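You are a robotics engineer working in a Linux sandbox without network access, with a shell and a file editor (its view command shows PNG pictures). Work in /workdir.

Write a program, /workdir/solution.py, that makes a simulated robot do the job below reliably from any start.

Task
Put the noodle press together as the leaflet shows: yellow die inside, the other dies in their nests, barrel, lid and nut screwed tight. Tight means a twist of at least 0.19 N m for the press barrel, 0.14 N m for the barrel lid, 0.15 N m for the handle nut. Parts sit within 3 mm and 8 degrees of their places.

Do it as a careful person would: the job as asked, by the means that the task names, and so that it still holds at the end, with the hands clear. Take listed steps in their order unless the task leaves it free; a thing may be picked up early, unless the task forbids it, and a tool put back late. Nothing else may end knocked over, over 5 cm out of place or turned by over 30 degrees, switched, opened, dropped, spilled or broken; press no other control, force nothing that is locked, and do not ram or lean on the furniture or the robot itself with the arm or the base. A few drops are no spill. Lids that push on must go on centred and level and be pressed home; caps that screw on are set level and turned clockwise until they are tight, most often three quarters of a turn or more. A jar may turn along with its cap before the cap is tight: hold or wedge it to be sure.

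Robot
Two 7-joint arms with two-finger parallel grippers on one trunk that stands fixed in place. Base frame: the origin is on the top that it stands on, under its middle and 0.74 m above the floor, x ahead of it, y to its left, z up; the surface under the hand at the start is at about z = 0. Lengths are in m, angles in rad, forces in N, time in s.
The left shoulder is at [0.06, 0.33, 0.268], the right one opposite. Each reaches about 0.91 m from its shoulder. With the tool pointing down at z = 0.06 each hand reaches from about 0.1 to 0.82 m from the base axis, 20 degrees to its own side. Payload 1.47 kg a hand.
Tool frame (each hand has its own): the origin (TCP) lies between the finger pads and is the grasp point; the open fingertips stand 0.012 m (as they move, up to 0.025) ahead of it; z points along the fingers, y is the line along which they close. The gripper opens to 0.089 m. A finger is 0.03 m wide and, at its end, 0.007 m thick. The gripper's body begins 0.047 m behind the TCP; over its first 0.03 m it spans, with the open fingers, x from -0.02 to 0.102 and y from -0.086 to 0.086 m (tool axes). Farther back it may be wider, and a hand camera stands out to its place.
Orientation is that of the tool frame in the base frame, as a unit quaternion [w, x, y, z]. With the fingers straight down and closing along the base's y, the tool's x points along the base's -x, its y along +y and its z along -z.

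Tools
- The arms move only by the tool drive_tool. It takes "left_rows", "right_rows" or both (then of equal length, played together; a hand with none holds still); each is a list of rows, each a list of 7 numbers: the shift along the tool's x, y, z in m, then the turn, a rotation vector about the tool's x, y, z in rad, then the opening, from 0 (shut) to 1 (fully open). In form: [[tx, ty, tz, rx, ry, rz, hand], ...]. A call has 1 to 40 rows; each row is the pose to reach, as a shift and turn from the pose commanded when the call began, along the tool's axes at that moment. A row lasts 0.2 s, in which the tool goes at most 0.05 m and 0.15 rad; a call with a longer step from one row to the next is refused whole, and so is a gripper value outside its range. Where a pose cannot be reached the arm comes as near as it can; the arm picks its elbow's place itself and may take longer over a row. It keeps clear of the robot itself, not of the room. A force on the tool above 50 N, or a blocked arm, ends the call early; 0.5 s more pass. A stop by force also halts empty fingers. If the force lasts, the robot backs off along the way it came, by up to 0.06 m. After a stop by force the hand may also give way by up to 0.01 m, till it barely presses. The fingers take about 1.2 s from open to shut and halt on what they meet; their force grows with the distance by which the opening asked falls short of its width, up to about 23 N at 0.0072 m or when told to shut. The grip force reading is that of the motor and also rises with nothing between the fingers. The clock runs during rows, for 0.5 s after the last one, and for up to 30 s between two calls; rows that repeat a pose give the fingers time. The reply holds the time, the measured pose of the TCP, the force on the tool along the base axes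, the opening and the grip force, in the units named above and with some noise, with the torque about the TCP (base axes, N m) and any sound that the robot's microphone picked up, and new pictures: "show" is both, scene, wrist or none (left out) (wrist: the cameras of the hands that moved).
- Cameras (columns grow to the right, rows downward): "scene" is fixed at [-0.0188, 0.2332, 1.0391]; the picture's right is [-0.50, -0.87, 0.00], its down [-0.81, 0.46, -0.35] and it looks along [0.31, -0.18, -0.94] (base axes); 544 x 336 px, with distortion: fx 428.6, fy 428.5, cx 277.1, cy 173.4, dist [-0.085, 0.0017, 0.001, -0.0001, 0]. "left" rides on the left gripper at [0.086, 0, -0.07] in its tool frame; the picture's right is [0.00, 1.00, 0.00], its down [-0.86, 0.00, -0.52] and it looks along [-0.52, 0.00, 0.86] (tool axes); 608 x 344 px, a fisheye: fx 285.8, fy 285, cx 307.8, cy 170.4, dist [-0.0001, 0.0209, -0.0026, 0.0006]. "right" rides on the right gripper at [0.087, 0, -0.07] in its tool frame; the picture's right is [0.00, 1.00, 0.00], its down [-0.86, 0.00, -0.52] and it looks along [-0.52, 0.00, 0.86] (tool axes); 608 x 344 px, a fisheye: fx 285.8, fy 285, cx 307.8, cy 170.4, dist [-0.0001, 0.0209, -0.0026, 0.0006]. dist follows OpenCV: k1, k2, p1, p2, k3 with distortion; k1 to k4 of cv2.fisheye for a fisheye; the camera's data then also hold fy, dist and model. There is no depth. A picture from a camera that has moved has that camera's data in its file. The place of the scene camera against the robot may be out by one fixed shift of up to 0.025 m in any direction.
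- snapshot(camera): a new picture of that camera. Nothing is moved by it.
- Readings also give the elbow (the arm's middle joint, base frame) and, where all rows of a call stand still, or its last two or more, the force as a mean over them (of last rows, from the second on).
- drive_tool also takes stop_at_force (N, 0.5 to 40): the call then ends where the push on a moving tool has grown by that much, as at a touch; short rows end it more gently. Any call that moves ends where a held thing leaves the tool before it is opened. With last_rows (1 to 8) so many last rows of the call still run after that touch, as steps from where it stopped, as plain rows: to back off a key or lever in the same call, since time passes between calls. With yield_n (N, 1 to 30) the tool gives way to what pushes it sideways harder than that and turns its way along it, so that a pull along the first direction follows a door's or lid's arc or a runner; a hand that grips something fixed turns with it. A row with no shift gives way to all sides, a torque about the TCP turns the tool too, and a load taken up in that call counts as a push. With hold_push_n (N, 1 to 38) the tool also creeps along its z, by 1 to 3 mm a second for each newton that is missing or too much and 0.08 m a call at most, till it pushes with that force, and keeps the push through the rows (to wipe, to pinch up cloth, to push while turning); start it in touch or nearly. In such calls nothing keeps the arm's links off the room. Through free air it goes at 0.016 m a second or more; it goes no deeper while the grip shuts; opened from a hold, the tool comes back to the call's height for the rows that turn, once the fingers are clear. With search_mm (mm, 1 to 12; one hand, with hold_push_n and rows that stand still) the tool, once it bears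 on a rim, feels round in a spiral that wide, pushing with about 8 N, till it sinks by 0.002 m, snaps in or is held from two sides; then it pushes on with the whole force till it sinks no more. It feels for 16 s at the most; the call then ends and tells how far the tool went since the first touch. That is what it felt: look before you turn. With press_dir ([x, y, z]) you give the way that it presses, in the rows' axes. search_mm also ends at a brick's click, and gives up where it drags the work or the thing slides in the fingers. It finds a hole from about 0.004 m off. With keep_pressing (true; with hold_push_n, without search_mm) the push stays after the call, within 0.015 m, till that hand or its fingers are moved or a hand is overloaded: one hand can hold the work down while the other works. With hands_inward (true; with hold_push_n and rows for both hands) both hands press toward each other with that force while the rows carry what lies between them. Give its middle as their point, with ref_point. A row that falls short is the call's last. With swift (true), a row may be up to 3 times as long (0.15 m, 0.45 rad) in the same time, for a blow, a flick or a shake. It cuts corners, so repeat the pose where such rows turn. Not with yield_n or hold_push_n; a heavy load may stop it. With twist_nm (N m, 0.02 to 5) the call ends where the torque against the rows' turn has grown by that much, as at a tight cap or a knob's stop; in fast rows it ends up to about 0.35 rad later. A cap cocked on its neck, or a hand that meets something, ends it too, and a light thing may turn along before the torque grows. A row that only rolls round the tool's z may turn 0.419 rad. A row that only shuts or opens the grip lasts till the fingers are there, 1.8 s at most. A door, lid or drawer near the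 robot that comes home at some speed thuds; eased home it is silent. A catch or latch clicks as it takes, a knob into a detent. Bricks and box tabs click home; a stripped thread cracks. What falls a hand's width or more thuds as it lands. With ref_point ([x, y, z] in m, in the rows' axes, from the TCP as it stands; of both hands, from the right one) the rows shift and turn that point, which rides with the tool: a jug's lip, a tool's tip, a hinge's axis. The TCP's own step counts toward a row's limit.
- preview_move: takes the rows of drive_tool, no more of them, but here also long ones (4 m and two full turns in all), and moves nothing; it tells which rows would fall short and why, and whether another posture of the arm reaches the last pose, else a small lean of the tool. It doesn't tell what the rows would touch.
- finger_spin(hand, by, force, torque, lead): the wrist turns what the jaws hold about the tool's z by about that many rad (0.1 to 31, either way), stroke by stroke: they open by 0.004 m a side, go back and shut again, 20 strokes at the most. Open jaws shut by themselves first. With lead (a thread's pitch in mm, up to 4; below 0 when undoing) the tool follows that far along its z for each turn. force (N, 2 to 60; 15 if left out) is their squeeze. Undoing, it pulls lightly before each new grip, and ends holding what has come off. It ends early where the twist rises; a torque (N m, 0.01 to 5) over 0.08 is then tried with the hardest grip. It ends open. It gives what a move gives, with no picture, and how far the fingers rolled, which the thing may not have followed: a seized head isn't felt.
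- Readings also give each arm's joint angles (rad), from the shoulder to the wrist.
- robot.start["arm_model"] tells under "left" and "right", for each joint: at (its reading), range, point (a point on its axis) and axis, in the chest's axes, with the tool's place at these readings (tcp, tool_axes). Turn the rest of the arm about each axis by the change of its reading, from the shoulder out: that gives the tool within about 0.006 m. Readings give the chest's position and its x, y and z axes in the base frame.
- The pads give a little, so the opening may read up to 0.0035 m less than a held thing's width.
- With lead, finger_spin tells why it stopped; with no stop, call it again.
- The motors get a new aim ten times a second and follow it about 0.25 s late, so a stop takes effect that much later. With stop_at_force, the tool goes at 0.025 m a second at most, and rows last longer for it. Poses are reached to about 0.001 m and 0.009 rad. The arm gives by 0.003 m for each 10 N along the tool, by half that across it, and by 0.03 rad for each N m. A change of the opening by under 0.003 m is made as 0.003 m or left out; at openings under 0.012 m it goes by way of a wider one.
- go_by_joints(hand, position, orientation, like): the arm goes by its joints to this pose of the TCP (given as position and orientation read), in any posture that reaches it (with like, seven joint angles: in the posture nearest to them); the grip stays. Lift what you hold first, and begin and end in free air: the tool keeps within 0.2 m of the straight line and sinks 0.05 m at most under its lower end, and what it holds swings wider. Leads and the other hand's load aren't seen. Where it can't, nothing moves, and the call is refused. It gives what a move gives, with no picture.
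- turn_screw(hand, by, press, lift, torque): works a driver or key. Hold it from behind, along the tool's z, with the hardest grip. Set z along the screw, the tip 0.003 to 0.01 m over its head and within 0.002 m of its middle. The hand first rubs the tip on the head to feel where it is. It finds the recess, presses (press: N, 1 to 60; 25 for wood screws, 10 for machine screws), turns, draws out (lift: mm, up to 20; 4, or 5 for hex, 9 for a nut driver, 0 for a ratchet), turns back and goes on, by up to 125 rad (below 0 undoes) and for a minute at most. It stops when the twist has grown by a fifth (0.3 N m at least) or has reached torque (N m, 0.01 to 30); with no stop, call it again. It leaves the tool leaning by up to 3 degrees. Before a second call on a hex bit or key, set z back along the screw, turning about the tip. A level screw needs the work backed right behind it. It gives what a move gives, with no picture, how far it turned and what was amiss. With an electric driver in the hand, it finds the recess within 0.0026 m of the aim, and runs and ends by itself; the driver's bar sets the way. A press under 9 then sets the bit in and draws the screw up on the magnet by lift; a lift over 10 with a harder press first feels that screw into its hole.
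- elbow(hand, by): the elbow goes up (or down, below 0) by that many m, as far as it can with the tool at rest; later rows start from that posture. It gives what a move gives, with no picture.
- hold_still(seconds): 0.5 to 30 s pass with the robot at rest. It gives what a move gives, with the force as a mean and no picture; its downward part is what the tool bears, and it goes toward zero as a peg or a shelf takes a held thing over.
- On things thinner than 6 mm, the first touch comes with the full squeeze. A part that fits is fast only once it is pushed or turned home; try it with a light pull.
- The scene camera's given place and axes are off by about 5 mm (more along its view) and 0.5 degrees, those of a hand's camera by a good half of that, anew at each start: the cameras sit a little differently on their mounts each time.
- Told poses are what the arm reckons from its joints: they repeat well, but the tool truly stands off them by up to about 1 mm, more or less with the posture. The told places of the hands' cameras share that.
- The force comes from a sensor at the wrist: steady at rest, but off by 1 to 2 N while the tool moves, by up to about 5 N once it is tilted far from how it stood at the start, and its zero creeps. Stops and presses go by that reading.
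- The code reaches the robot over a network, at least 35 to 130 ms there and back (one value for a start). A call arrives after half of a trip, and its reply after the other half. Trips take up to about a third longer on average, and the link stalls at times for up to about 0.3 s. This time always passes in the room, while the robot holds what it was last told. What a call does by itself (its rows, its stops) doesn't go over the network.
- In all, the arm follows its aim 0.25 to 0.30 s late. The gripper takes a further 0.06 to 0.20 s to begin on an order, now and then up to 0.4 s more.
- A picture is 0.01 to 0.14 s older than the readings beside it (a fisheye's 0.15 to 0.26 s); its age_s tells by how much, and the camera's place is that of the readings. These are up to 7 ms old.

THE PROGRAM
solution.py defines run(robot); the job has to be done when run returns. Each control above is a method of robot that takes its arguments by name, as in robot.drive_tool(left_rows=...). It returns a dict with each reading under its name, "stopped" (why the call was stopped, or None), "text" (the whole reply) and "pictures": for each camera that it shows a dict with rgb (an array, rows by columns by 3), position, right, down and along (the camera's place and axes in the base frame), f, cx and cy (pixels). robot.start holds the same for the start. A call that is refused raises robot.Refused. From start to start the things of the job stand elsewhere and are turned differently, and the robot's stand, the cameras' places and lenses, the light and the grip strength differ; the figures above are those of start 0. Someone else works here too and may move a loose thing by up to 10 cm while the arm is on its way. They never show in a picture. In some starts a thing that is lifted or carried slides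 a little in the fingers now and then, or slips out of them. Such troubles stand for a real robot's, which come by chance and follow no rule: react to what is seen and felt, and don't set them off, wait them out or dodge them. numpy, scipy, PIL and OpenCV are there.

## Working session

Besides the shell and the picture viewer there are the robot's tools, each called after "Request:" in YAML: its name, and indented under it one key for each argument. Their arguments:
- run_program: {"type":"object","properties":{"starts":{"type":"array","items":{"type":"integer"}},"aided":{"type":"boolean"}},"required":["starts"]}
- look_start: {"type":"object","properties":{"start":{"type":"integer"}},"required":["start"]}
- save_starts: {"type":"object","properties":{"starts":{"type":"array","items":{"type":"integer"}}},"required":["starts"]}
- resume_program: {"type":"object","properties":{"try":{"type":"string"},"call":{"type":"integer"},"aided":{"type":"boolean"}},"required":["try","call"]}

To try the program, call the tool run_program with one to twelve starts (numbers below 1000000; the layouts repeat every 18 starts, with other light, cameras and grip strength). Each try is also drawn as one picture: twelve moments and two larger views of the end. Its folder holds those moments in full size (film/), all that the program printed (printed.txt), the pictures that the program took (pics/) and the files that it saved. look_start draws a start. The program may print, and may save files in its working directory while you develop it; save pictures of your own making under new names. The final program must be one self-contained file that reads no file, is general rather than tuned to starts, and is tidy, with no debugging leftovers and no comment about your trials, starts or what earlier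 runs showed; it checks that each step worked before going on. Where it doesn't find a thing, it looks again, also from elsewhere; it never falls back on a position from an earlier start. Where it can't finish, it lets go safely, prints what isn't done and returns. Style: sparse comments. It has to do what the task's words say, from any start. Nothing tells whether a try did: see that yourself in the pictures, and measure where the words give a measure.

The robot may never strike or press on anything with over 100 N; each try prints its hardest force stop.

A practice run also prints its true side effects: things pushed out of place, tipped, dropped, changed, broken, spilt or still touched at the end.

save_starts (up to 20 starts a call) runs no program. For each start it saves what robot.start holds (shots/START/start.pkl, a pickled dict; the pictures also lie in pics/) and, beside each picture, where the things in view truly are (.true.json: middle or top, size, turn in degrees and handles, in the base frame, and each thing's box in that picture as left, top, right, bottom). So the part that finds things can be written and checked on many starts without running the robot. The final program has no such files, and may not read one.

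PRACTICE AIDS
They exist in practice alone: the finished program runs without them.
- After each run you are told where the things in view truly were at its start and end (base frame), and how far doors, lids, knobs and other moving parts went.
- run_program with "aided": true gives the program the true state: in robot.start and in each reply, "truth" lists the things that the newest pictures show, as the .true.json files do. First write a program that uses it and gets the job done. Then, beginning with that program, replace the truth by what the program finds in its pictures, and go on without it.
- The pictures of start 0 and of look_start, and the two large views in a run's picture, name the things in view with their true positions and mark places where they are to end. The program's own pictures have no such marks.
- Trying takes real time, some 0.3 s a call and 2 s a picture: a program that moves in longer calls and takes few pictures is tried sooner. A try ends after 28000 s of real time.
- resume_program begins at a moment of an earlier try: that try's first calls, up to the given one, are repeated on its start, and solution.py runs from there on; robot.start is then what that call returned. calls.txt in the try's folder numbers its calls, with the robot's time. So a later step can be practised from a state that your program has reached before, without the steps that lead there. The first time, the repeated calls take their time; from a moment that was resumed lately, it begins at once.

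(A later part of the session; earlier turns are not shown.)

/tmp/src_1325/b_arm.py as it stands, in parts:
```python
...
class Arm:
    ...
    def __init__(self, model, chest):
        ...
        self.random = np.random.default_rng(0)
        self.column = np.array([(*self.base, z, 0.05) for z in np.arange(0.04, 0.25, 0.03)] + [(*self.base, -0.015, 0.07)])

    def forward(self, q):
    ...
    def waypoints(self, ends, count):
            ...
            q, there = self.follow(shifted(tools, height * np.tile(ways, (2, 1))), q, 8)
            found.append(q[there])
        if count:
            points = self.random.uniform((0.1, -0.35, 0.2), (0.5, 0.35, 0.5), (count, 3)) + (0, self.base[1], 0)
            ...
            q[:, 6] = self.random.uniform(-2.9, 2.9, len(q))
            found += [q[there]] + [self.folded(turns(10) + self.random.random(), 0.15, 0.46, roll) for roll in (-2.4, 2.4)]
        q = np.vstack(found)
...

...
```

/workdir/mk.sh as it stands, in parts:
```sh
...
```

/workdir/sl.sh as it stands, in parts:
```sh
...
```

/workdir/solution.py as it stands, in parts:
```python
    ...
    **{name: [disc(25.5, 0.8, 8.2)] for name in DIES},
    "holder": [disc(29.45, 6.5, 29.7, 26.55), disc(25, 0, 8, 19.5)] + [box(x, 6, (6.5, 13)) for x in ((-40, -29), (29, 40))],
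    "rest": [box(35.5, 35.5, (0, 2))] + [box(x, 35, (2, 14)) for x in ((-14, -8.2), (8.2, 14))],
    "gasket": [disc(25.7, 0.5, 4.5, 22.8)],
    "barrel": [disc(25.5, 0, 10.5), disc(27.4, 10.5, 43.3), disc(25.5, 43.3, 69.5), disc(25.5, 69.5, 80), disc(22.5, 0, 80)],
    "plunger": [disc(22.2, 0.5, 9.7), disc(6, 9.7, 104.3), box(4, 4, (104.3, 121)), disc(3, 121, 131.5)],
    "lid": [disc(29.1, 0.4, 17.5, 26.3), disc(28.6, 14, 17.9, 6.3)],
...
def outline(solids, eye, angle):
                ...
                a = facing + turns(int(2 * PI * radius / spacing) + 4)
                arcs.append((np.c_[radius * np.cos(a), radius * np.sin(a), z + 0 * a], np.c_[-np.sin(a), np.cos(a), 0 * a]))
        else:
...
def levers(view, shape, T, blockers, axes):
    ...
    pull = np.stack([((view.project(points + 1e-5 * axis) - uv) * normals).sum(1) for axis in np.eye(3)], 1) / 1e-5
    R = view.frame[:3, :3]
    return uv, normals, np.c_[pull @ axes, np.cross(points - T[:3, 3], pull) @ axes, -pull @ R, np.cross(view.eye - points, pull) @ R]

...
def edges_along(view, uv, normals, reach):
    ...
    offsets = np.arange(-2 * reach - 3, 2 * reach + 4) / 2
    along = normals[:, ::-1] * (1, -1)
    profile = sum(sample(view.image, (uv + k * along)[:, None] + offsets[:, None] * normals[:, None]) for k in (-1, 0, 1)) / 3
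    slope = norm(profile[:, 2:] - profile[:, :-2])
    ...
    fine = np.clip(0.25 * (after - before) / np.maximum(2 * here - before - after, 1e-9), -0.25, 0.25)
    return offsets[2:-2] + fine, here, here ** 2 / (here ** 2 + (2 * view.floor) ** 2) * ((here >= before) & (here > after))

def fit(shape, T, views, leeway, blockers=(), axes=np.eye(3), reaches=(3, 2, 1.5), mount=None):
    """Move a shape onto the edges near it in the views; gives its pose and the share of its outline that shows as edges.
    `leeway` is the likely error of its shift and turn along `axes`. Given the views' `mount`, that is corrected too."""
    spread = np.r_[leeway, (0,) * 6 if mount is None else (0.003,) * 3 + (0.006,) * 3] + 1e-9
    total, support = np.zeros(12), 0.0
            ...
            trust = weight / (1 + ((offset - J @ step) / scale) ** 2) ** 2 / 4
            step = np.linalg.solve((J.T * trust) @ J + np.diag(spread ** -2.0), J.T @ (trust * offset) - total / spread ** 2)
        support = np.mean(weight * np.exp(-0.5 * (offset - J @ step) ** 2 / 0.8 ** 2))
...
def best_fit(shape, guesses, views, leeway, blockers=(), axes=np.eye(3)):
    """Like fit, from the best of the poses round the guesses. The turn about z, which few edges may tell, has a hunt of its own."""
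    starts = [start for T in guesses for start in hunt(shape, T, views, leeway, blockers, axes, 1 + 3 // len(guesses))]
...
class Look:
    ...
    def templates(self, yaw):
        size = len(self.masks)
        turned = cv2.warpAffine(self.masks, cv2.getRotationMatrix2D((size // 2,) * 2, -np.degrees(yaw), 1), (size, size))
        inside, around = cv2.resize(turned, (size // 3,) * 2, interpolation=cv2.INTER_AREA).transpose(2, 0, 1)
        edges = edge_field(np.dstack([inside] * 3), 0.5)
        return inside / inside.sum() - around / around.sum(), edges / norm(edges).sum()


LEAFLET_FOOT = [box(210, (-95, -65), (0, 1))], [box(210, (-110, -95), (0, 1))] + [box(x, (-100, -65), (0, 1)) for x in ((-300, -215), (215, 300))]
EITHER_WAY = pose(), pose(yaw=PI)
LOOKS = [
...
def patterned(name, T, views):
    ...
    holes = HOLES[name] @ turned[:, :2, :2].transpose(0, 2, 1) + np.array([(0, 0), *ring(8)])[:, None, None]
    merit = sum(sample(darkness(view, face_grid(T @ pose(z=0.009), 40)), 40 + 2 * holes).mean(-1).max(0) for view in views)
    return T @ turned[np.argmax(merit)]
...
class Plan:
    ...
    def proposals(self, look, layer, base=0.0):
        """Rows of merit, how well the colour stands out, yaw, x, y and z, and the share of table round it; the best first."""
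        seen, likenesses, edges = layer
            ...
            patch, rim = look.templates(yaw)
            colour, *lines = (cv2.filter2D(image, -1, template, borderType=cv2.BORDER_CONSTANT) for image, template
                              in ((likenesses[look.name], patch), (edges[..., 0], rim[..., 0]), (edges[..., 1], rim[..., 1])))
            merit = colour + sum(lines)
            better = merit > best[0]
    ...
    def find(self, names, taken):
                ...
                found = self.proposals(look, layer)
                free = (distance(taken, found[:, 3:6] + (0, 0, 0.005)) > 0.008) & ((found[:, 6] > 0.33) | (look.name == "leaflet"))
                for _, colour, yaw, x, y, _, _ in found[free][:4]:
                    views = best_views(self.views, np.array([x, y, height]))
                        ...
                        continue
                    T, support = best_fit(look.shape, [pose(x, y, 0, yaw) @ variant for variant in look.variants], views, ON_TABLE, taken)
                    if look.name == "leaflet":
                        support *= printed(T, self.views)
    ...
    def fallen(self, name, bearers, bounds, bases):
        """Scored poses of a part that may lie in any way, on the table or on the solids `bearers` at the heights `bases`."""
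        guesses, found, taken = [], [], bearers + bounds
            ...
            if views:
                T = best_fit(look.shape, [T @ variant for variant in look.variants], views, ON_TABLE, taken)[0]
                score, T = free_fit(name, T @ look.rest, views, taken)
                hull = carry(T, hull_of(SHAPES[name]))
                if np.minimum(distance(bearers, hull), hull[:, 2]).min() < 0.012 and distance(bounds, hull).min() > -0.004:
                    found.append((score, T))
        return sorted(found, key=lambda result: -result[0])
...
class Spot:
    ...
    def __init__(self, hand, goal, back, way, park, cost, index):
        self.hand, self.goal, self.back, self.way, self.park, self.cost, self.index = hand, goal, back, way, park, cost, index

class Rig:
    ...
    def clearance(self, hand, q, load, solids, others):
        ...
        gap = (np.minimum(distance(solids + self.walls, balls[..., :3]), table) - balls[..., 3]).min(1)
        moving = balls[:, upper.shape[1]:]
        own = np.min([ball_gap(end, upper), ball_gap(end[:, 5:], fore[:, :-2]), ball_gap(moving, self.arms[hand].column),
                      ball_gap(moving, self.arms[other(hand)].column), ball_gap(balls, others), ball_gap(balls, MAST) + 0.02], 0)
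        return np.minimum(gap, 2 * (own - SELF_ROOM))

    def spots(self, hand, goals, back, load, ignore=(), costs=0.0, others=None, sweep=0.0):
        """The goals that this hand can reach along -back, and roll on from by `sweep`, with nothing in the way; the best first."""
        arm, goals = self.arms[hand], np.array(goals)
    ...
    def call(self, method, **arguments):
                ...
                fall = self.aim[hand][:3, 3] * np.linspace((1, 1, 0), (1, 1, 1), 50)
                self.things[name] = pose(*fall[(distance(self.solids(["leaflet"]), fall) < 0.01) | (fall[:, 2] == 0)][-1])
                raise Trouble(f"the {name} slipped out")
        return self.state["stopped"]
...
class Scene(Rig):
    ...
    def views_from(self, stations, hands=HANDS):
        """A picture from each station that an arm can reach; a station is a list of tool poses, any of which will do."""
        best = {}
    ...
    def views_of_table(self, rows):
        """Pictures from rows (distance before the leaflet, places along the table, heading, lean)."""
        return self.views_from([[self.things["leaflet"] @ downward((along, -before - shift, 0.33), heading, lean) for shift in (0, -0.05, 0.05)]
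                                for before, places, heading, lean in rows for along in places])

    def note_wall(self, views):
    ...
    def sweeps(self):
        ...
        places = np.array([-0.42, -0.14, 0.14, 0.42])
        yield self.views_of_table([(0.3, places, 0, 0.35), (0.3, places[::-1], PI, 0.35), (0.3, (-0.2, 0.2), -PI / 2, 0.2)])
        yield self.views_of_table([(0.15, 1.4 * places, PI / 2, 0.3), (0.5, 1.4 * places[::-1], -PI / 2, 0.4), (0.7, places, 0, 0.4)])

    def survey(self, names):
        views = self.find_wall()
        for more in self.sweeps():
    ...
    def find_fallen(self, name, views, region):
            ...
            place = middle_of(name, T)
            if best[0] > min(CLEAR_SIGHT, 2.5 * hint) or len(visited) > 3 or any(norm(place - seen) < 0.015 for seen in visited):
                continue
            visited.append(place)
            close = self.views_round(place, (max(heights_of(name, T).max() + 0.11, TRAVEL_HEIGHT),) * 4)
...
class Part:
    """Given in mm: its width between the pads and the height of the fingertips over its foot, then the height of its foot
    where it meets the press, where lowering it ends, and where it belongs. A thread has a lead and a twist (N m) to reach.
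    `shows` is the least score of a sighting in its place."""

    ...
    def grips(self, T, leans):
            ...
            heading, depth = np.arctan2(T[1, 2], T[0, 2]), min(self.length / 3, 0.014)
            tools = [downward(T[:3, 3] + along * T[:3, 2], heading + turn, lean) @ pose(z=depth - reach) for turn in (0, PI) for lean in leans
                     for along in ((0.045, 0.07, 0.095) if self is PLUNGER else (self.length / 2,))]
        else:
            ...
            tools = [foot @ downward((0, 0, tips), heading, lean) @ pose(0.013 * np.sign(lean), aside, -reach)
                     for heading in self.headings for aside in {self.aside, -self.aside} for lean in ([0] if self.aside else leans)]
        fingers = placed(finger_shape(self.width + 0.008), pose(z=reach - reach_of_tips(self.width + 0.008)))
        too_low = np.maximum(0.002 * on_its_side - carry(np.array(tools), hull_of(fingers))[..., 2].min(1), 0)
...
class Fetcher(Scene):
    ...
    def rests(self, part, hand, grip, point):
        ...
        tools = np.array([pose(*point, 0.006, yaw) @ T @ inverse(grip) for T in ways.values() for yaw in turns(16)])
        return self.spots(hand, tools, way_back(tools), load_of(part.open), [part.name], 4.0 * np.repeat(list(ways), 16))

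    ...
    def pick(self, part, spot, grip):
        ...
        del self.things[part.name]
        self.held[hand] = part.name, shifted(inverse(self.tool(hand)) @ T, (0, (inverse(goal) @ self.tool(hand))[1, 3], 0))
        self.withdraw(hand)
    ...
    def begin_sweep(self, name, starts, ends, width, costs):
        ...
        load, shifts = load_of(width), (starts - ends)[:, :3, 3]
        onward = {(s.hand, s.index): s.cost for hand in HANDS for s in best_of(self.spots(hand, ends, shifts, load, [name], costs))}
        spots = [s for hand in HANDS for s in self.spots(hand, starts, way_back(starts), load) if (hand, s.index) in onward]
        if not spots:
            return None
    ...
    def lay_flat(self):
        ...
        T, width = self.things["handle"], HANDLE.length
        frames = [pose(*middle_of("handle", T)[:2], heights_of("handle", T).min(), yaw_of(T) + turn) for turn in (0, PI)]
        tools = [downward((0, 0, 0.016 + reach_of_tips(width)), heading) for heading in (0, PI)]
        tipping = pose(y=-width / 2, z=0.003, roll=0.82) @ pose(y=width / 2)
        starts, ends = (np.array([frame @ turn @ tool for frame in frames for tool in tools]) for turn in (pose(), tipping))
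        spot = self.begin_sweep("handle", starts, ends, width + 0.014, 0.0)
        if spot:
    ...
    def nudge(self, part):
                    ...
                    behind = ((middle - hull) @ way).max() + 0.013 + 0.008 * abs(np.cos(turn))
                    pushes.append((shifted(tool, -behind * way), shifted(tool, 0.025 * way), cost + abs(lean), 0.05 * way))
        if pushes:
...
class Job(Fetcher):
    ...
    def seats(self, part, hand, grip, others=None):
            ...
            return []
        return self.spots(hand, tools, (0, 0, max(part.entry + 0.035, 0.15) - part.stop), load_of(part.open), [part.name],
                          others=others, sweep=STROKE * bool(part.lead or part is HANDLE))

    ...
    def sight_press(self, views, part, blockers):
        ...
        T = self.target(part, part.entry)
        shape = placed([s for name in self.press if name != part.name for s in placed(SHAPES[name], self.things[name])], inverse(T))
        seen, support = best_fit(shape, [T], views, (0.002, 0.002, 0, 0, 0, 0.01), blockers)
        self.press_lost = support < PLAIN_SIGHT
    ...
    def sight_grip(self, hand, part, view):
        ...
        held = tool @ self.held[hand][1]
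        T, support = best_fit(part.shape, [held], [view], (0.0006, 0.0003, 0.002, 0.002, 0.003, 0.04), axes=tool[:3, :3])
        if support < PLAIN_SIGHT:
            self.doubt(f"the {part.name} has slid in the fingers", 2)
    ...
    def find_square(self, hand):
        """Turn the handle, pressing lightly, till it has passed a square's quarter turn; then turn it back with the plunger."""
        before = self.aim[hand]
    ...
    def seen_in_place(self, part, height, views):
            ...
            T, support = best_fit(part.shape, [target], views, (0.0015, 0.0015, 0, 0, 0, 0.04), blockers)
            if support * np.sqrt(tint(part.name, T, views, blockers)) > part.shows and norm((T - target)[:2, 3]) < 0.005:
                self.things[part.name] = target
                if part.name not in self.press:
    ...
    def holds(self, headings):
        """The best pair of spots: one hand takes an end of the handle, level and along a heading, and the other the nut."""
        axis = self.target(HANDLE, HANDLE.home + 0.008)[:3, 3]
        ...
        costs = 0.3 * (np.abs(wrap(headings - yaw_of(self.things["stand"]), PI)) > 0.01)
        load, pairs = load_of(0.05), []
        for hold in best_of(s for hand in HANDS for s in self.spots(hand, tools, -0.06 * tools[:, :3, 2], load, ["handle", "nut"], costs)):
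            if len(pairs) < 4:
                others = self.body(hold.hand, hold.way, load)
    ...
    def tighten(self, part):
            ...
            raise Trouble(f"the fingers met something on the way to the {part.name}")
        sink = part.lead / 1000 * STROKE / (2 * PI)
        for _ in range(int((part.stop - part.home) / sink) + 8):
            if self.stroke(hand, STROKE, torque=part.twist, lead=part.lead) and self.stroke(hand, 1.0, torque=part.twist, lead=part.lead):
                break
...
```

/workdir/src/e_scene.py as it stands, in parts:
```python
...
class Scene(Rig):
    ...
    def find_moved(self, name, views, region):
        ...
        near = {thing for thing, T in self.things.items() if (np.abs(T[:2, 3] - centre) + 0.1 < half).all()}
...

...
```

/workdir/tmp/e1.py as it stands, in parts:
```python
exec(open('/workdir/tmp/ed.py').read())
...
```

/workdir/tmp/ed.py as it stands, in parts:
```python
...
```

```bash
cd /workdir && cat > tmp/e2.py <<'E'
exec(open('/workdir/tmp/ed.py').read())
B='src/b_arm.py'
sub(A,'''    "holder": [disc(29.45, 6.5, 29.7, 26.55), disc(25, 0, 8, 19.5)] + [box(x, 6, (6.5, 13)) for x in ((-40, -29), (29, 40))],''',
'''    "holder": [disc(29.45, 6.5, 29.7, 26.55), disc(25, 0, 8, 19.5)]
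    + [box(x, 6, (6.5, 13)) for x in ((-40, -29), (29, 40))],''')
sub(A,'''disc(25.5, 43.3, 69.5), disc(25.5, 69.5, 80), disc(22.5, 0, 80)],''','''disc(25.5, 43.3, 69.5), disc(25.5, 69.5, 80),
               disc(22.5, 0, 80)],''')
sub(B,'''        self.column = np.array([(*self.base, z, 0.05) for z in np.arange(0.04, 0.25, 0.03)] + [(*self.base, -0.015, 0.07)])''',
'''        self.column = np.array([(*self.base, z, 0.05) for z in np.arange(0.04, 0.25, 0.03)]
                               + [(*self.base, -0.015, 0.07)])''')
sub(B,'''            found += [q[there]] + [self.folded(turns(10) + self.random.random(), 0.15, 0.46, roll) for roll in (-2.4, 2.4)]''',
'''            found.append(q[there])
            found += [self.folded(turns(10) + self.random.random(), 0.15, 0.46, roll) for roll in (-2.4, 2.4)]''')
sub(V,'''                arcs.append((np.c_[radius * np.cos(a), radius * np.sin(a), z + 0 * a], np.c_[-np.sin(a), np.cos(a), 0 * a]))''',
'''                cos, sin, zero = np.cos(a), np.sin(a), np.zeros(len(a))
                arcs.append((np.c_[radius * cos, radius * sin, zero + z], np.c_[-sin, cos, zero]))''')
sub(V,'''    R = view.frame[:3, :3]
    return uv, normals, np.c_[pull @ axes, np.cross(points - T[:3, 3], pull) @ axes, -pull @ R, np.cross(view.eye - points, pull) @ R]''',
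'''    by_shape = np.c_[pull @ axes, np.cross(points - T[:3, 3], pull) @ axes]
    by_camera = np.c_[-pull @ view.frame[:3, :3], np.cross(view.eye - points, pull) @ view.frame[:3, :3]]
    return uv, normals, np.c_[by_shape, by_camera]''')
sub(V,'''    along = normals[:, ::-1] * (1, -1)
    profile = sum(sample(view.image, (uv + k * along)[:, None] + offsets[:, None] * normals[:, None]) for k in (-1, 0, 1)) / 3''',
'''    along, across = normals[:, ::-1] * (1, -1), offsets[:, None] * normals[:, None]
    profile = sum(sample(view.image, (uv + k * along)[:, None] + across) for k in (-1, 0, 1)) / 3''')
sub(V,'''    return offsets[2:-2] + fine, here, here ** 2 / (here ** 2 + (2 * view.floor) ** 2) * ((here >= before) & (here > after))''',
'''    peak = (here >= before) & (here > after)
    return offsets[2:-2] + fine, here, peak * here ** 2 / (here ** 2 + (2 * view.floor) ** 2)''')
sub(V,'''gives its pose and the share of its outline that shows as edges.
    `leeway` is the likely error of its shift and turn along `axes`. Given the views' `mount`, that is corrected too."""''',
'''gives its pose and the share of its outline that shows.
    `leeway` is the likely error of its shift and turn along `axes`. The views' `mount`, if given, is corrected too."""''')
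sub(V,'''            step = np.linalg.solve((J.T * trust) @ J + np.diag(spread ** -2.0), J.T @ (trust * offset) - total / spread ** 2)''',
'''            step = np.linalg.solve((J.T * trust) @ J + np.diag(prior), J.T @ (trust * offset) - prior * total)''')
sub(V,'''    spread = np.r_[leeway, (0,) * 6 if mount is None else (0.003,) * 3 + (0.006,) * 3] + 1e-9''',
'''    prior = (np.r_[leeway, (0,) * 6 if mount is None else (0.003,) * 3 + (0.006,) * 3] + 1e-9) ** -2''')
sub(V,'''"""Like fit, from the best of the poses round the guesses. The turn about z, which few edges may tell, has a hunt of its own."""''',
'''"""Like fit, from the best poses round the guesses. Few edges tell the turn about z, so it has a hunt of its own."""''')
sub(W,'''        turned = cv2.warpAffine(self.masks, cv2.getRotationMatrix2D((size // 2,) * 2, -np.degrees(yaw), 1), (size, size))
''','''        turn = cv2.getRotationMatrix2D((size // 2,) * 2, -np.degrees(yaw), 1)
        turned = cv2.warpAffine(self.masks, turn, (size, size))
''')
sub(W,'''LEAFLET_FOOT = [box(210, (-95, -65), (0, 1))], [box(210, (-110, -95), (0, 1))] + [box(x, (-100, -65), (0, 1)) for x in ((-300, -215), (215, 300))]''',
'''LEAFLET_FOOT = ([box(210, (-95, -65), (0, 1))],
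                [box(210, (-110, -95), (0, 1))] + [box(x, (-100, -65), (0, 1)) for x in ((-300, -215), (215, 300))])''')
sub(W,'''    merit = sum(sample(darkness(view, face_grid(T @ pose(z=0.009), 40)), 40 + 2 * holes).mean(-1).max(0) for view in views)''',
'''    face = face_grid(T @ pose(z=0.009), 40)
    merit = sum(sample(darkness(view, face), 40 + 2 * holes).mean(-1).max(0) for view in views)''')
sub(W,'''"""Rows of merit, how well the colour stands out, yaw, x, y and z, and the share of table round it; the best first."""''',
'''"""Rows of merit, colour contrast, yaw, x, y and z, and the share of table round the place; the best first."""''')
sub(W,'''            colour, *lines = (cv2.filter2D(image, -1, template, borderType=cv2.BORDER_CONSTANT) for image, template
                              in ((likenesses[look.name], patch), (edges[..., 0], rim[..., 0]), (edges[..., 1], rim[..., 1])))
''','''            pairs = (likenesses[look.name], patch), (edges[..., 0], rim[..., 0]), (edges[..., 1], rim[..., 1])
            colour, *lines = (cv2.filter2D(image, -1, kernel, borderType=cv2.BORDER_CONSTANT) for image, kernel in pairs)
''')
sub(W,'''                free = (distance(taken, found[:, 3:6] + (0, 0, 0.005)) > 0.008) & ((found[:, 6] > 0.33) | (look.name == "leaflet"))
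                for _, colour, yaw, x, y, _, _ in found[free][:4]:''','''                free = distance(taken, found[:, 3:6] + (0, 0, 0.005)) > 0.008
                on_table = (found[:, 6] > 0.33) | (look.name == "leaflet")
                for _, colour, yaw, x, y, _, _ in found[free & on_table][:4]:''')
sub(W,'''                    T, support = best_fit(look.shape, [pose(x, y, 0, yaw) @ variant for variant in look.variants], views, ON_TABLE, taken)
''','''                    T, support = look.fit(pose(x, y, 0, yaw), views, taken)
''')
sub(W,'''                T = best_fit(look.shape, [T @ variant for variant in look.variants], views, ON_TABLE, taken)[0]
                score, T = free_fit(name, T @ look.rest, views, taken)
                hull = carry(T, hull_of(SHAPES[name]))
                if np.minimum(distance(bearers, hull), hull[:, 2]).min() < 0.012 and distance(bounds, hull).min() > -0.004:
''','''                score, T = free_fit(name, look.fit(T, views, taken)[0] @ look.rest, views, taken)
                hull = carry(T, hull_of(SHAPES[name]))
                borne = np.minimum(distance(bearers, hull), hull[:, 2]).min() < 0.012
                if borne and distance(bounds, hull).min() > -0.004:
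''')
sub(W,'''        return inside / inside.sum() - around / around.sum(), edges / norm(edges).sum()
''','''        return inside / inside.sum() - around / around.sum(), edges / norm(edges).sum()

    def fit(self, T, views, blockers):
        return best_fit(self.shape, [T @ variant for variant in self.variants], views, ON_TABLE, blockers)
''')
sub(W,'''"""Scored poses of a part that may lie in any way, on the table or on the solids `bearers` at the heights `bases`."""''',
'''"""Scored poses of a part that may lie in any way, on the table or on `bearers` at the heights `bases`."""''')
sub(D,'''        self.hand, self.goal, self.back, self.way, self.park, self.cost, self.index = hand, goal, back, way, park, cost, index''',
'''        self.hand, self.goal, self.back, self.way = hand, goal, back, way
        self.park, self.cost, self.index = park, cost, index''')
sub(D,'''        moving = balls[:, upper.shape[1]:]
        own = np.min([ball_gap(end, upper), ball_gap(end[:, 5:], fore[:, :-2]), ball_gap(moving, self.arms[hand].column),
                      ball_gap(moving, self.arms[other(hand)].column), ball_gap(balls, others), ball_gap(balls, MAST) + 0.02], 0)
''','''        moving, columns = balls[:, upper.shape[1]:], np.vstack([arm.column for arm in self.arms.values()])
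        own = np.min([ball_gap(end, upper), ball_gap(end[:, 5:], fore[:, :-2]), ball_gap(moving, columns),
                      ball_gap(balls, others), ball_gap(balls, MAST) + 0.02], 0)
''')
sub(D,'''"""The goals that this hand can reach along -back, and roll on from by `sweep`, with nothing in the way; the best first."""''',
'''"""The goals that this hand can freely reach along -back, and roll on from by `sweep`; the best first."""''')
sub(D,'''                self.things[name] = pose(*fall[(distance(self.solids(["leaflet"]), fall) < 0.01) | (fall[:, 2] == 0)][-1])
''','''                landings = (distance(self.solids(["leaflet"]), fall) < 0.01) | (fall[:, 2] == 0)
                self.things[name] = pose(*fall[landings][-1])
''')
sub(E,'''"""A picture from each station that an arm can reach; a station is a list of tool poses, any of which will do."""''',
'''"""A picture from each station that an arm can reach; a station lists tool poses, any of which will do."""''')
sub(E,'''        return self.views_from([[self.things["leaflet"] @ downward((along, -before - shift, 0.33), heading, lean) for shift in (0, -0.05, 0.05)]
''','''        return self.views_from([[self.things["leaflet"] @ downward((along, -before - shift, 0.33), heading, lean)
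                                 for shift in (0, -0.05, 0.05)]
''')
sub(E,'''        yield self.views_of_table([(0.3, places, 0, 0.35), (0.3, places[::-1], PI, 0.35), (0.3, (-0.2, 0.2), -PI / 2, 0.2)])
        yield self.views_of_table([(0.15, 1.4 * places, PI / 2, 0.3), (0.5, 1.4 * places[::-1], -PI / 2, 0.4), (0.7, places, 0, 0.4)])
''','''        yield self.views_of_table([(0.3, places, 0, 0.35), (0.3, places[::-1], PI, 0.35),
                                   (0.3, (-0.2, 0.2), -PI / 2, 0.2)])
        yield self.views_of_table([(0.15, 1.4 * places, PI / 2, 0.3), (0.5, 1.4 * places[::-1], -PI / 2, 0.4),
                                   (0.7, places, 0, 0.4)])
''')
sub(E,'''        return not self.find([name], views, region, sorted(near - {name, "leaflet", "rest", *self.press, *self.handled}))''',
'''        neighbours = near - {name, "leaflet", "rest", *self.press, *self.handled}
        return not self.find([name], views, region, sorted(neighbours))''')
sub(E,'''            if best[0] > min(CLEAR_SIGHT, 2.5 * hint) or len(visited) > 3 or any(norm(place - seen) < 0.015 for seen in visited):
                continue
''','''            if best[0] > min(CLEAR_SIGHT, 2.5 * hint) or len(visited) > 3:
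                break
            if any(norm(place - seen) < 0.015 for seen in visited):
                continue
''')
sub(F,'''    """Given in mm: its width between the pads and the height of the fingertips over its foot, then the height of its foot
    where it meets the press, where lowering it ends, and where it belongs. A thread has a lead and a twist (N m) to reach.
    `shows` is the least score of a sighting in its place."""''',
'''    """Given in mm: its width between the pads and the height of the fingertips over its foot, then the height of its
    foot where it meets the press, where lowering it ends, and where it belongs. A thread has a lead and a twist (N m)
    to reach. `shows` is the least score of a sighting in its place."""''')
sub(F,'''            tools = [downward(T[:3, 3] + along * T[:3, 2], heading + turn, lean) @ pose(z=depth - reach) for turn in (0, PI) for lean in leans
                     for along in ((0.045, 0.07, 0.095) if self is PLUNGER else (self.length / 2,))]''',
'''            places = (0.045, 0.07, 0.095) if self is PLUNGER else (self.length / 2,)
            tools = [downward(T[:3, 3] + along * T[:3, 2], heading + turn, lean) @ pose(z=depth - reach)
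                     for turn in (0, PI) for lean in leans for along in places]''')
sub(F,'''                     for heading in self.headings for aside in {self.aside, -self.aside} for lean in ([0] if self.aside else leans)]''',
'''                     for heading in self.headings for aside in {self.aside, -self.aside}
                     for lean in ([0] if self.aside else leans)]''')
sub(F,'''        return self.spots(hand, tools, way_back(tools), load_of(part.open), [part.name], 4.0 * np.repeat(list(ways), 16))''',
'''        costs = 4.0 * np.repeat(list(ways), 16)
        return self.spots(hand, tools, way_back(tools), load_of(part.open), [part.name], costs)''')
sub(F,'''        self.held[hand] = part.name, shifted(inverse(self.tool(hand)) @ T, (0, (inverse(goal) @ self.tool(hand))[1, 3], 0))''',
'''        centring = 0, (inverse(goal) @ self.tool(hand))[1, 3], 0
        self.held[hand] = part.name, shifted(inverse(self.tool(hand)) @ T, centring)''')
sub(F,'''        onward = {(s.hand, s.index): s.cost for hand in HANDS for s in best_of(self.spots(hand, ends, shifts, load, [name], costs))}
        spots = [s for hand in HANDS for s in self.spots(hand, starts, way_back(starts), load) if (hand, s.index) in onward]
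''','''        onward = {(hand, s.index): s.cost for hand in HANDS
                  for s in best_of(self.spots(hand, ends, shifts, load, [name], costs))}
        spots = [s for hand in HANDS for s in self.spots(hand, starts, way_back(starts), load)
                 if (hand, s.index) in onward]
''')
sub(F,'''        frames = [pose(*middle_of("handle", T)[:2], heights_of("handle", T).min(), yaw_of(T) + turn) for turn in (0, PI)]
''','''        foot = *middle_of("handle", T)[:2], heights_of("handle", T).min()
        frames = [pose(*foot, yaw_of(T) + turn) for turn in (0, PI)]
''')
sub(F,'''        starts, ends = (np.array([frame @ turn @ tool for frame in frames for tool in tools]) for turn in (pose(), tipping))
''','''        starts = np.array([frame @ tool for frame in frames for tool in tools])
        ends = np.array([frame @ tipping @ tool for frame in frames for tool in tools])
''')
sub(F,'''                    pushes.append((shifted(tool, -behind * way), shifted(tool, 0.025 * way), cost + abs(lean), 0.05 * way))''',
'''                    start, end = shifted(tool, -behind * way), shifted(tool, 0.025 * way)
                    pushes.append((start, end, cost + abs(lean), 0.05 * way))''')
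sub(F,'''        return self.spots(hand, tools, (0, 0, max(part.entry + 0.035, 0.15) - part.stop), load_of(part.open), [part.name],
                          others=others, sweep=STROKE * bool(part.lead or part is HANDLE))''',
'''        back, sweep = (0, 0, max(part.entry + 0.035, 0.15) - part.stop), STROKE * bool(part.lead or part is HANDLE)
        return self.spots(hand, tools, back, load_of(part.open), [part.name], others=others, sweep=sweep)''')
sub(F,'''        shape = placed([s for name in self.press if name != part.name for s in placed(SHAPES[name], self.things[name])], inverse(T))
''','''        shape = placed(self.solids(set(self.things) - set(self.press) | {part.name}), inverse(T))
''')
sub(F,'''        T, support = best_fit(part.shape, [held], [view], (0.0006, 0.0003, 0.002, 0.002, 0.003, 0.04), axes=tool[:3, :3])
''','''        leeway = 0.0006, 0.0003, 0.002, 0.002, 0.003, 0.04
        T, support = best_fit(part.shape, [held], [view], leeway, axes=tool[:3, :3])
''')
sub(F,'''"""Turn the handle, pressing lightly, till it has passed a square's quarter turn; then turn it back with the plunger."""''',
'''"""Turn the handle a quarter round, pressing lightly, so that it drops on; then turn it back with the plunger."""''')
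sub(F,'''            if support * np.sqrt(tint(part.name, T, views, blockers)) > part.shows and norm((T - target)[:2, 3]) < 0.005:
''','''            score = support * np.sqrt(tint(part.name, T, views, blockers))
            if score > part.shows and norm((T - target)[:2, 3]) < 0.005:
''')
sub(F,'''"""The best pair of spots: one hand takes an end of the handle, level and along a heading, and the other the nut."""''',
'''"""The best pair of spots: one hand takes an end of the handle, level and along a heading, the other the nut."""''')
sub(F,'''        load, pairs = load_of(0.05), []
        for hold in best_of(s for hand in HANDS for s in self.spots(hand, tools, -0.06 * tools[:, :3, 2], load, ["handle", "nut"], costs)):
''','''        load, back, pairs = load_of(0.05), -0.06 * tools[:, :3, 2], []
        for hold in best_of(s for hand in HANDS for s in self.spots(hand, tools, back, load, ["handle", "nut"], costs)):
''')
sub(F,'''        sink = part.lead / 1000 * STROKE / (2 * PI)
''','''        sink, thread = part.lead / 1000 * STROKE / (2 * PI), {"torque": part.twist, "lead": part.lead}
''')
sub(F,'''            if self.stroke(hand, STROKE, torque=part.twist, lead=part.lead) and self.stroke(hand, 1.0, torque=part.twist, lead=part.lead):''',
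'''            if self.stroke(hand, STROKE, **thread) and self.stroke(hand, 1.0, **thread):''')
E
python tmp/e2.py; for f in src/[a-y]_*.py; do awk -v f=$f 'length>120{print substr(f,5,3)":"NR":"$0}' $f; done
./mk.sh; cat > tmp/unused.py <<'E'
import ast,collections
src=open('/workdir/solution.py').read(); t=ast.parse(src)
loads=collections.Counter()
for n in ast.walk(t):
    if isinstance(n,ast.Name) and isinstance(n.ctx,ast.Load): loads[n.id]+=1
    if isinstance(n,ast.Attribute) and isinstance(n.ctx,ast.Load): loads[n.attr]+=1
for n in ast.walk(t):
    if isinstance(n,(ast.FunctionDef,ast.ClassDef)) and not loads[n.name] and n.name not in('__init__','run'): print('unused def',n.name)
    if isinstance(n,ast.Attribute) and isinstance(n.ctx,ast.Store) and not loads[n.attr]: print('unused attr',n.attr)
    if isinstance(n,ast.FunctionDef):
        l={m.id for m in ast.walk(n) if isinstance(m,ast.Name) and isinstance(m.ctx,ast.Load)}
        s={m.id for m in ast.walk(n) if isinstance(m,ast.Name) and isinstance(m.ctx,ast.Store)}|{a.arg for a in n.args.args}
        if s-l-{'_','self'}: print('unused in',n.name,s-l-{'_','self'})
for n in t.body:
    if isinstance(n,ast.Assign):
        for m in ast.walk(n.targets[0]):
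            if isinstance(m,ast.Name) and not loads[m.id]: print('unused global',m.id)
E
python tmp/unused.py
```

```text
c_w:224:            colour, *lines = (cv2.filter2D(image, -1, kernel, borderType=cv2.BORDER_CONSTANT) for image, kernel in pairs)
f_j:375:        """Turn the handle a quarter round, pressing lightly, so that it drops on; then turn it back with the plunger."""
```

```bash
cd /workdir && cat > tmp/e3.py <<'E'
exec(open('/workdir/tmp/ed.py').read())
sub(W,'''            colour, *lines = (cv2.filter2D(image, -1, kernel, borderType=cv2.BORDER_CONSTANT) for image, kernel in pairs)''',
'''            colour, *lines = (cv2.filter2D(image, -1, mask, borderType=cv2.BORDER_CONSTANT) for image, mask in pairs)''')
sub(F,'''"""Turn the handle a quarter round, pressing lightly, so that it drops on; then turn it back with the plunger."""''',
'''"""Turn the handle a quarter round, pressing lightly, so that it drops on; then back, with the plunger."""''')
E
python tmp/e3.py; OMP_NUM_THREADS=1 python tmp/f2.py 041_start100 035_start6; ./mk.sh dev/main.py
```

```text
start100 20  1.27  1.16  1.46  1.36  1.42  1.08  0.95  0.90  1.15  1.13  1.36  0.96 [] []
start6   20  1.32  1.06  1.52  1.26  1.19  0.99  1.18  1.00  1.07  1.22  0.99  1.39 [] []
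            green orang blue  yello gaske plung buffe   nut   lid holde barre handl
median       1.30  1.11  1.49  1.31  1.30  1.04  1.07  0.95  1.11  1.18  1.18  1.18
```

Request:
run_program:
  starts: [102,103,104,106,107,108]
  aided: true

```text
start 102: the program ran to its end; ended at 1453 s after 529 calls; force stops 0; side effects: none; picture: runs/042_start102/film.png
truly, at the start (base frame, m): press stand middle [0.393, -0.198, 0.04], turned 94.0 degrees; thin noodle die middle [0.326, 0.048, 0.005], turned -143.0 degrees; flat noodle die middle [0.446, -0.032, 0.005], turned 132.0 degrees; thick noodle die middle [0.237, -0.042, 0.005], turned 41.0 degrees; wide noodle die middle [0.596, 0.047, 0.005], turned 77.0 degrees; die holder middle [0.149, 0.123, 0.015], turned 167.0 degrees; barrel gasket middle [0.348, 0.153, 0.017], turned -126.0 degrees; press plunger middle [0.327, -0.659, 0.066], turned 63.0 degrees; buffer ring middle [0.51, -0.598, 0.006], turned 28.0 degrees; press handle middle [0.322, -0.446, 0.008], turned -92.0 degrees; press barrel middle [0.454, -0.431, 0.028], turned 34.0 degrees; barrel lid middle [0.221, -0.456, 0.009], turned 121.0 degrees; handle nut middle [0.174, -0.532, 0.009], turned 106.0 degrees; leaflet middle [0.658, -0.247, 0.133], turned -92.0 degrees; wooden rest middle [0.348, 0.153, 0.007], turned -126.0 degrees
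truly, at the end (base frame, m): press stand middle [0.393, -0.198, 0.04], turned 94.0 degrees; flat noodle die middle [0.446, -0.258, 0.015], turned 93.0 degrees; thick noodle die middle [0.441, -0.194, 0.015], turned -111.0 degrees; wide noodle die middle [0.437, -0.13, 0.015], turned -86.0 degrees; die holder middle [0.356, -0.202, 0.079], turned 93.0 degrees; buffer ring middle [0.356, -0.202, 0.177], turned 74.0 degrees; press handle middle [0.355, -0.202, 0.195], turned 94.0 degrees; press barrel middle [0.356, -0.202, 0.126], turned -139.0 degrees; barrel lid middle [0.356, -0.202, 0.162], turned 119.0 degrees; handle nut middle [0.355, -0.202, 0.211], turned 98.0 degrees
the nut is not where it was
the press is put together

start 103: the program ran to its end; ended at 1836 s after 704 calls; force stops 0; side effects: none; picture: runs/042_start103/film.png
truly, at the start (base frame, m): press stand middle [0.41, 0.03, 0.04], turned -71.0 degrees; thin noodle die middle [0.243, 0.147, 0.005], turned 163.0 degrees; flat noodle die middle [0.322, 0.266, 0.005], turned 147.0 degrees; thick noodle die middle [0.236, 0.349, 0.005], turned 43.0 degrees; wide noodle die middle [0.426, 0.21, 0.005], turned 107.0 degrees; die holder middle [0.257, 0.552, 0.015], turned 130.0 degrees; barrel gasket middle [0.448, 0.438, 0.017], turned -113.0 degrees; press plunger middle [0.559, -0.301, 0.066], turned 123.0 degrees; buffer ring middle [0.245, -0.046, 0.006], turned 55.0 degrees; press handle middle [0.437, -0.397, 0.008], turned -97.0 degrees; press barrel middle [0.464, -0.149, 0.028], turned 14.0 degrees; barrel lid middle [0.221, -0.142, 0.009], turned -41.0 degrees; handle nut middle [0.244, -0.234, 0.009], turned -81.0 degrees; leaflet middle [0.658, 0.039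, 0.133], turned -91.0 degrees; wooden rest middle [0.448, 0.438, 0.007], turned -113.0 degrees
truly, at the end (base frame, m): press stand middle [0.41, 0.03, 0.04], turned -71.0 degrees; flat noodle die middle [0.342, 0.074, 0.015], turned -71.0 degrees; thick noodle die middle [0.363, 0.014, 0.015], turned -174.0 degrees; wide noodle die middle [0.384, -0.047, 0.015], turned 110.0 degrees; die holder middle [0.445, 0.043, 0.079], turned -69.0 degrees; buffer ring middle [0.445, 0.043, 0.177], turned 104.0 degrees; press handle middle [0.445, 0.043, 0.195], turned 109.0 degrees; press barrel middle [0.445, 0.043, 0.126], turned 159.0 degrees; barrel lid middle [0.445, 0.043, 0.162], turned 127.0 degrees; handle nut middle [0.445, 0.043, 0.211], turned -147.0 degrees
row 1 steps farther than a row can; nothing moved
row 1 steps farther than a row can; nothing moved
row 1 steps farther than a row can; nothing moved
row 1 steps farther than a row can; nothing moved
row 1 steps farther than a row can; nothing moved
row 1 steps farther than a row can; nothing moved
row 1 steps farther than a row can; nothing moved
the nut lies the other way up
the nut lies the other way up
the left arm left its way (None)
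the left arm left its way (None)
the press is put together

start 104: the program ran to its end; ended at 1621 s after 580 calls; force stops 0; side effects: none; picture: runs/042_start104/film.png
truly, at the start (base frame, m): press stand middle [0.266, -0.186, 0.04], turned 74.0 degrees; thin noodle die middle [0.281, 0.091, 0.005], turned -179.0 degrees; thick noodle die middle [0.149, 0.015, 0.005], turned -143.0 degrees; wide noodle die middle [0.034, 0.183, 0.005], turned 170.0 degrees; die holder middle [0.079, -0.099, 0.015], turned 135.0 degrees; barrel gasket middle [0.116, 0.11, 0.017], turned -48.0 degrees; press plunger middle [0.48, -0.21, 0.066], turned -125.0 degrees; buffer ring middle [0.387, -0.432, 0.006], turned -56.0 degrees; press handle middle [0.581, -0.169, 0.008], turned -87.0 degrees; press barrel middle [0.414, -0.059, 0.028], turned 43.0 degrees; barrel lid middle [0.599, -0.525, 0.009], turned 69.0 degrees; handle nut middle [0.316, -0.4, 0.009], turned 98.0 degrees; leaflet middle [0.578, 0.078, 0.133], turned -44.0 degrees
truly, at the end (base frame, m): press stand middle [0.266, -0.186, 0.04], turned 74.0 degrees; flat noodle die middle [0.297, -0.26, 0.015], turned -105.0 degrees; thick noodle die middle [0.314, -0.199, 0.015], turned -129.0 degrees; wide noodle die middle [0.331, -0.138, 0.015], turned 77.0 degrees; die holder middle [0.231, -0.176, 0.079], turned 73.0 degrees; buffer ring middle [0.231, -0.176, 0.177], turned 7.0 degrees; press handle middle [0.231, -0.176, 0.195], turned 74.0 degrees; press barrel middle [0.231, -0.176, 0.126], turned 46.0 degrees; barrel lid middle [0.231, -0.176, 0.162], turned -23.0 degrees; handle nut middle [0.231, -0.176, 0.211], turned 163.0 degrees
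no free way for the left arm
the press is put together

start 106: the program ran to its end; ended at 1407 s after 506 calls; force stops 0; side effects: none; picture: runs/042_start106/film.png
truly, at the start (base frame, m): press stand middle [0.419, 0.187, 0.04], turned -71.0 degrees; thin noodle die middle [0.51, 0.379, 0.005], turned 77.0 degrees; flat noodle die middle [0.232, 0.198, 0.005], turned -87.0 degrees; thick noodle die middle [0.379, 0.371, 0.005], turned 79.0 degrees; wide noodle die middle [0.47, 0.514, 0.005], turned 41.0 degrees; die holder middle [0.147, 0.459, 0.015], turned -59.0 degrees; barrel gasket middle [0.322, 0.539, 0.017], turned -102.0 degrees; press plunger middle [0.519, 0.016, 0.066], turned 169.0 degrees; buffer ring middle [0.209, -0.172, 0.006], turned 154.0 degrees; press handle middle [0.313, -0.281, 0.008], turned -163.0 degrees; press barrel middle [0.152, -0.026, 0.028], turned -42.0 degrees; barrel lid middle [0.424, -0.164, 0.009], turned 34.0 degrees; handle nut middle [0.359, -0.011, 0.009], turned -124.0 degrees; wooden rest middle [0.322, 0.539, 0.007], turned -102.0 degrees; leaflet middle [0.665, 0.13, 0.133], turned -89.0 degrees
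truly, at the end (base frame, m): press stand middle [0.419, 0.187, 0.04], turned -71.0 degrees; flat noodle die middle [0.352, 0.231, 0.015], turned -70.0 degrees; thick noodle die middle [0.372, 0.17, 0.015], turned -174.0 degrees; wide noodle die middle [0.393, 0.111, 0.015], turned 111.0 degrees; die holder middle [0.453, 0.199, 0.079], turned -72.0 degrees; buffer ring middle [0.453, 0.199, 0.177], turned -103.0 degrees; press handle middle [0.453, 0.199, 0.195], turned -70.0 degrees; press barrel middle [0.453, 0.199, 0.126], turned -173.0 degrees; barrel lid middle [0.453, 0.199, 0.162], turned -19.0 degrees; handle nut middle [0.453, 0.199, 0.211], turned 37.0 degrees; wooden rest middle [0.321, 0.538, 0.007], turned -102.0 degrees
the gasket does not seem to sit in its place
the press is put together

start 107: the program ran to its end; ended at 1821 s after 712 calls; force stops 0; side effects: none; picture: runs/042_start107/film.png
truly, at the start (base frame, m): press stand middle [0.374, -0.18, 0.04], turned 28.0 degrees; thin noodle die middle [0.414, 0.341, 0.005], turned -77.0 degrees; flat noodle die middle [0.501, 0.068, 0.005], turned 135.0 degrees; thick noodle die middle [0.237, 0.086, 0.005], turned -25.0 degrees; wide noodle die middle [0.459, 0.178, 0.005], turned 66.0 degrees; die holder middle [0.359, 0.038, 0.015], turned 145.0 degrees; barrel gasket middle [0.284, 0.201, 0.017], turned -73.0 degrees; press plunger middle [0.295, -0.499, 0.066], turned 39.0 degrees; buffer ring middle [0.176, -0.463, 0.006], turned 151.0 degrees; press handle middle [0.538, -0.543, 0.008], turned 17.0 degrees; press barrel middle [0.21, -0.391, 0.028], turned -11.0 degrees; barrel lid middle [0.144, -0.163, 0.009], turned -40.0 degrees; handle nut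 middle [0.143, -0.254, 0.009], turned 141.0 degrees; leaflet middle [0.636, -0.213, 0.133], turned -93.0 degrees; wooden rest middle [0.284, 0.201, 0.007], turned -73.0 degrees
truly, at the end (base frame, m): press stand middle [0.374, -0.18, 0.04], turned 28.0 degrees; flat noodle die middle [0.339, -0.253, 0.015], turned -153.0 degrees; thick noodle die middle [0.397, -0.224, 0.015], turned -179.0 degrees; wide noodle die middle [0.453, -0.194, 0.015], turned 28.0 degrees; die holder middle [0.357, -0.147, 0.079], turned -152.0 degrees; buffer ring middle [0.357, -0.146, 0.177], turned -17.0 degrees; press handle middle [0.357, -0.146, 0.195], turned 28.0 degrees; press barrel middle [0.357, -0.147, 0.126], turned 83.0 degrees; barrel lid middle [0.357, -0.147, 0.162], turned 144.0 degrees; handle nut middle [0.357, -0.146, 0.211], turned 132.0 degrees
a viewpoint was left out: the right arm left its way (None)
the green die slipped out
the lid slipped out
the press is put together

start 108: the program ran to its end; ended at 2230 s after 855 calls; force stops 0; side effects: none; picture: runs/042_start108/film.png
truly, at the start (base frame, m): press stand middle [0.276, 0.064, 0.04], turned -133.0 degrees; thin noodle die middle [0.057, 0.157, 0.005], turned 178.0 degrees; flat noodle die middle [0.369, 0.261, 0.005], turned 116.0 degrees; thick noodle die middle [0.282, 0.278, 0.005], turned -124.0 degrees; wide noodle die middle [0.234, 0.434, 0.005], turned 2.0 degrees; die holder middle [0.479, 0.348, 0.015], turned -105.0 degrees; barrel gasket middle [0.332, 0.397, 0.017], turned -83.0 degrees; press plunger middle [0.219, -0.152, 0.066], turned 110.0 degrees; buffer ring middle [0.067, 0.068, 0.006], turned -14.0 degrees; press handle middle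 [0.353, -0.167, 0.008], turned 106.0 degrees; press barrel middle [0.229, -0.331, 0.028], turned 21.0 degrees; barrel lid middle [0.225, -0.446, 0.009], turned 164.0 degrees; handle nut middle [0.116, -0.126, 0.009], turned 63.0 degrees; leaflet middle [0.538, 0.001, 0.133], turned -93.0 degrees; wooden rest middle [0.332, 0.397, 0.007], turned -83.0 degrees
truly, at the end (base frame, m): press stand middle [0.276, 0.064, 0.04], turned -133.0 degrees; flat noodle die middle [0.284, 0.145, 0.015], turned -142.0 degrees; thick noodle die middle [0.24, 0.098, 0.015], turned -78.0 degrees; wide noodle die middle [0.196, 0.051, 0.015], turned -126.0 degrees; die holder middle [0.304, 0.038, 0.079], turned 47.0 degrees; press handle middle [0.303, 0.038, 0.195], turned 47.0 degrees; press barrel middle [0.304, 0.038, 0.126], turned -53.0 degrees; barrel lid middle [0.304, 0.038, 0.162], turned 26.0 degrees; handle nut middle [0.303, 0.038, 0.211], turned -143.0 degrees
the green die slipped out
the holder is not where it was
the barrel slipped out
no hand gets at the barrel
the handle is not where it was
the press is put together
```

```bash
cd /workdir; ./sl.sh 042_start103 | tail -42; grep -n "REFUSED" runs/042_start103/log.txt | cut -c1-170 | head -20
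```

```text
PICK barrel right 2.8 lean 40
PUT barrel 2.5 [ 0.346 -0.2075 0.0514]
PICK barrel left 0.0 lean 0
===== tighten barrel call 260
===== plunger call 292 cpu 121
PICK plunger right 0.0 lean 0
===== lid call 310 cpu 123
PICK lid left 0.2 lean 0
===== tighten lid call 336
===== buffer ring call 369 cpu 130
PICK buffer ring left 0.4 lean 0
===== handle call 394 cpu 133
PICK handle right 0.4 lean 0
===== nut call 419 cpu 138
PICK nut left 0.3 lean 0
PRINT row 1 steps farther than a row can; nothing moved
PUT nut 0.3 [ 0.37 -0.24 0.0352]
PRINT row 1 steps farther than a row can; nothing moved
PUT nut 0.3 [ 0.37 -0.24 0.0352]
PRINT row 1 steps farther than a row can; nothing moved
PUT nut 0.3 [ 0.3701 -0.24 0.0352]
PRINT row 1 steps farther than a row can; nothing moved
PUT nut 0.3 [ 0.37 -0.24 0.0352]
PRINT row 1 steps farther than a row can; nothing moved
PUT nut 0.6 [ 0.37 -0.24 0.0352]
PRINT row 1 steps farther than a row can; nothing moved
PUT nut 0.3 [ 0.37 -0.24 0.0352]
PRINT row 1 steps farther than a row can; nothing moved
PUT nut 1.0 [ 0.25 -0.06 0.0352]
PICK nut left 0.4 lean 0
PRINT the nut lies the other way up
SEARCH nut err=[-0.4,-0.5] yaw=-30/-148
PICK nut left 0.4 lean 0
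PRINT the nut lies the other way up
SEARCH nut err=[0.1,-0.3] yaw=3/-148
PICK nut left 0.4 lean 0
===== tighten nut call 621
PRINT the left arm left its way (None)
===== tighten nut call 628
PRINT the left arm left its way (None)
===== tighten nut call 633
PRINT the press is put together
139:#112 go_by_joints REFUSED it found no way there; nothing moved
560:#439 go_by_joints REFUSED it found no way there; nothing moved
563:#442 go_by_joints REFUSED it found no way there; nothing moved
566:#445 go_by_joints REFUSED it found no way there; nothing moved
567:#446 drive_tool REFUSED row 1 steps farther than a row can; nothing moved
571:#447 go_by_joints REFUSED it found no way there; nothing moved
572:#448 drive_tool REFUSED row 1 steps farther than a row can; nothing moved
576:#449 go_by_joints REFUSED it found no way there; nothing moved
577:#450 drive_tool REFUSED row 1 steps farther than a row can; nothing moved
581:#451 go_by_joints REFUSED it found no way there; nothing moved
582:#452 drive_tool REFUSED row 1 steps farther than a row can; nothing moved
586:#453 go_by_joints REFUSED it found no way there; nothing moved
587:#454 drive_tool REFUSED row 1 steps farther than a row can; nothing moved
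591:#455 go_by_joints REFUSED it found no way there; nothing moved
592:#456 drive_tool REFUSED row 1 steps farther than a row can; nothing moved
596:#457 go_by_joints REFUSED it found no way there; nothing moved
597:#458 drive_tool REFUSED row 1 steps farther than a row can; nothing moved
```

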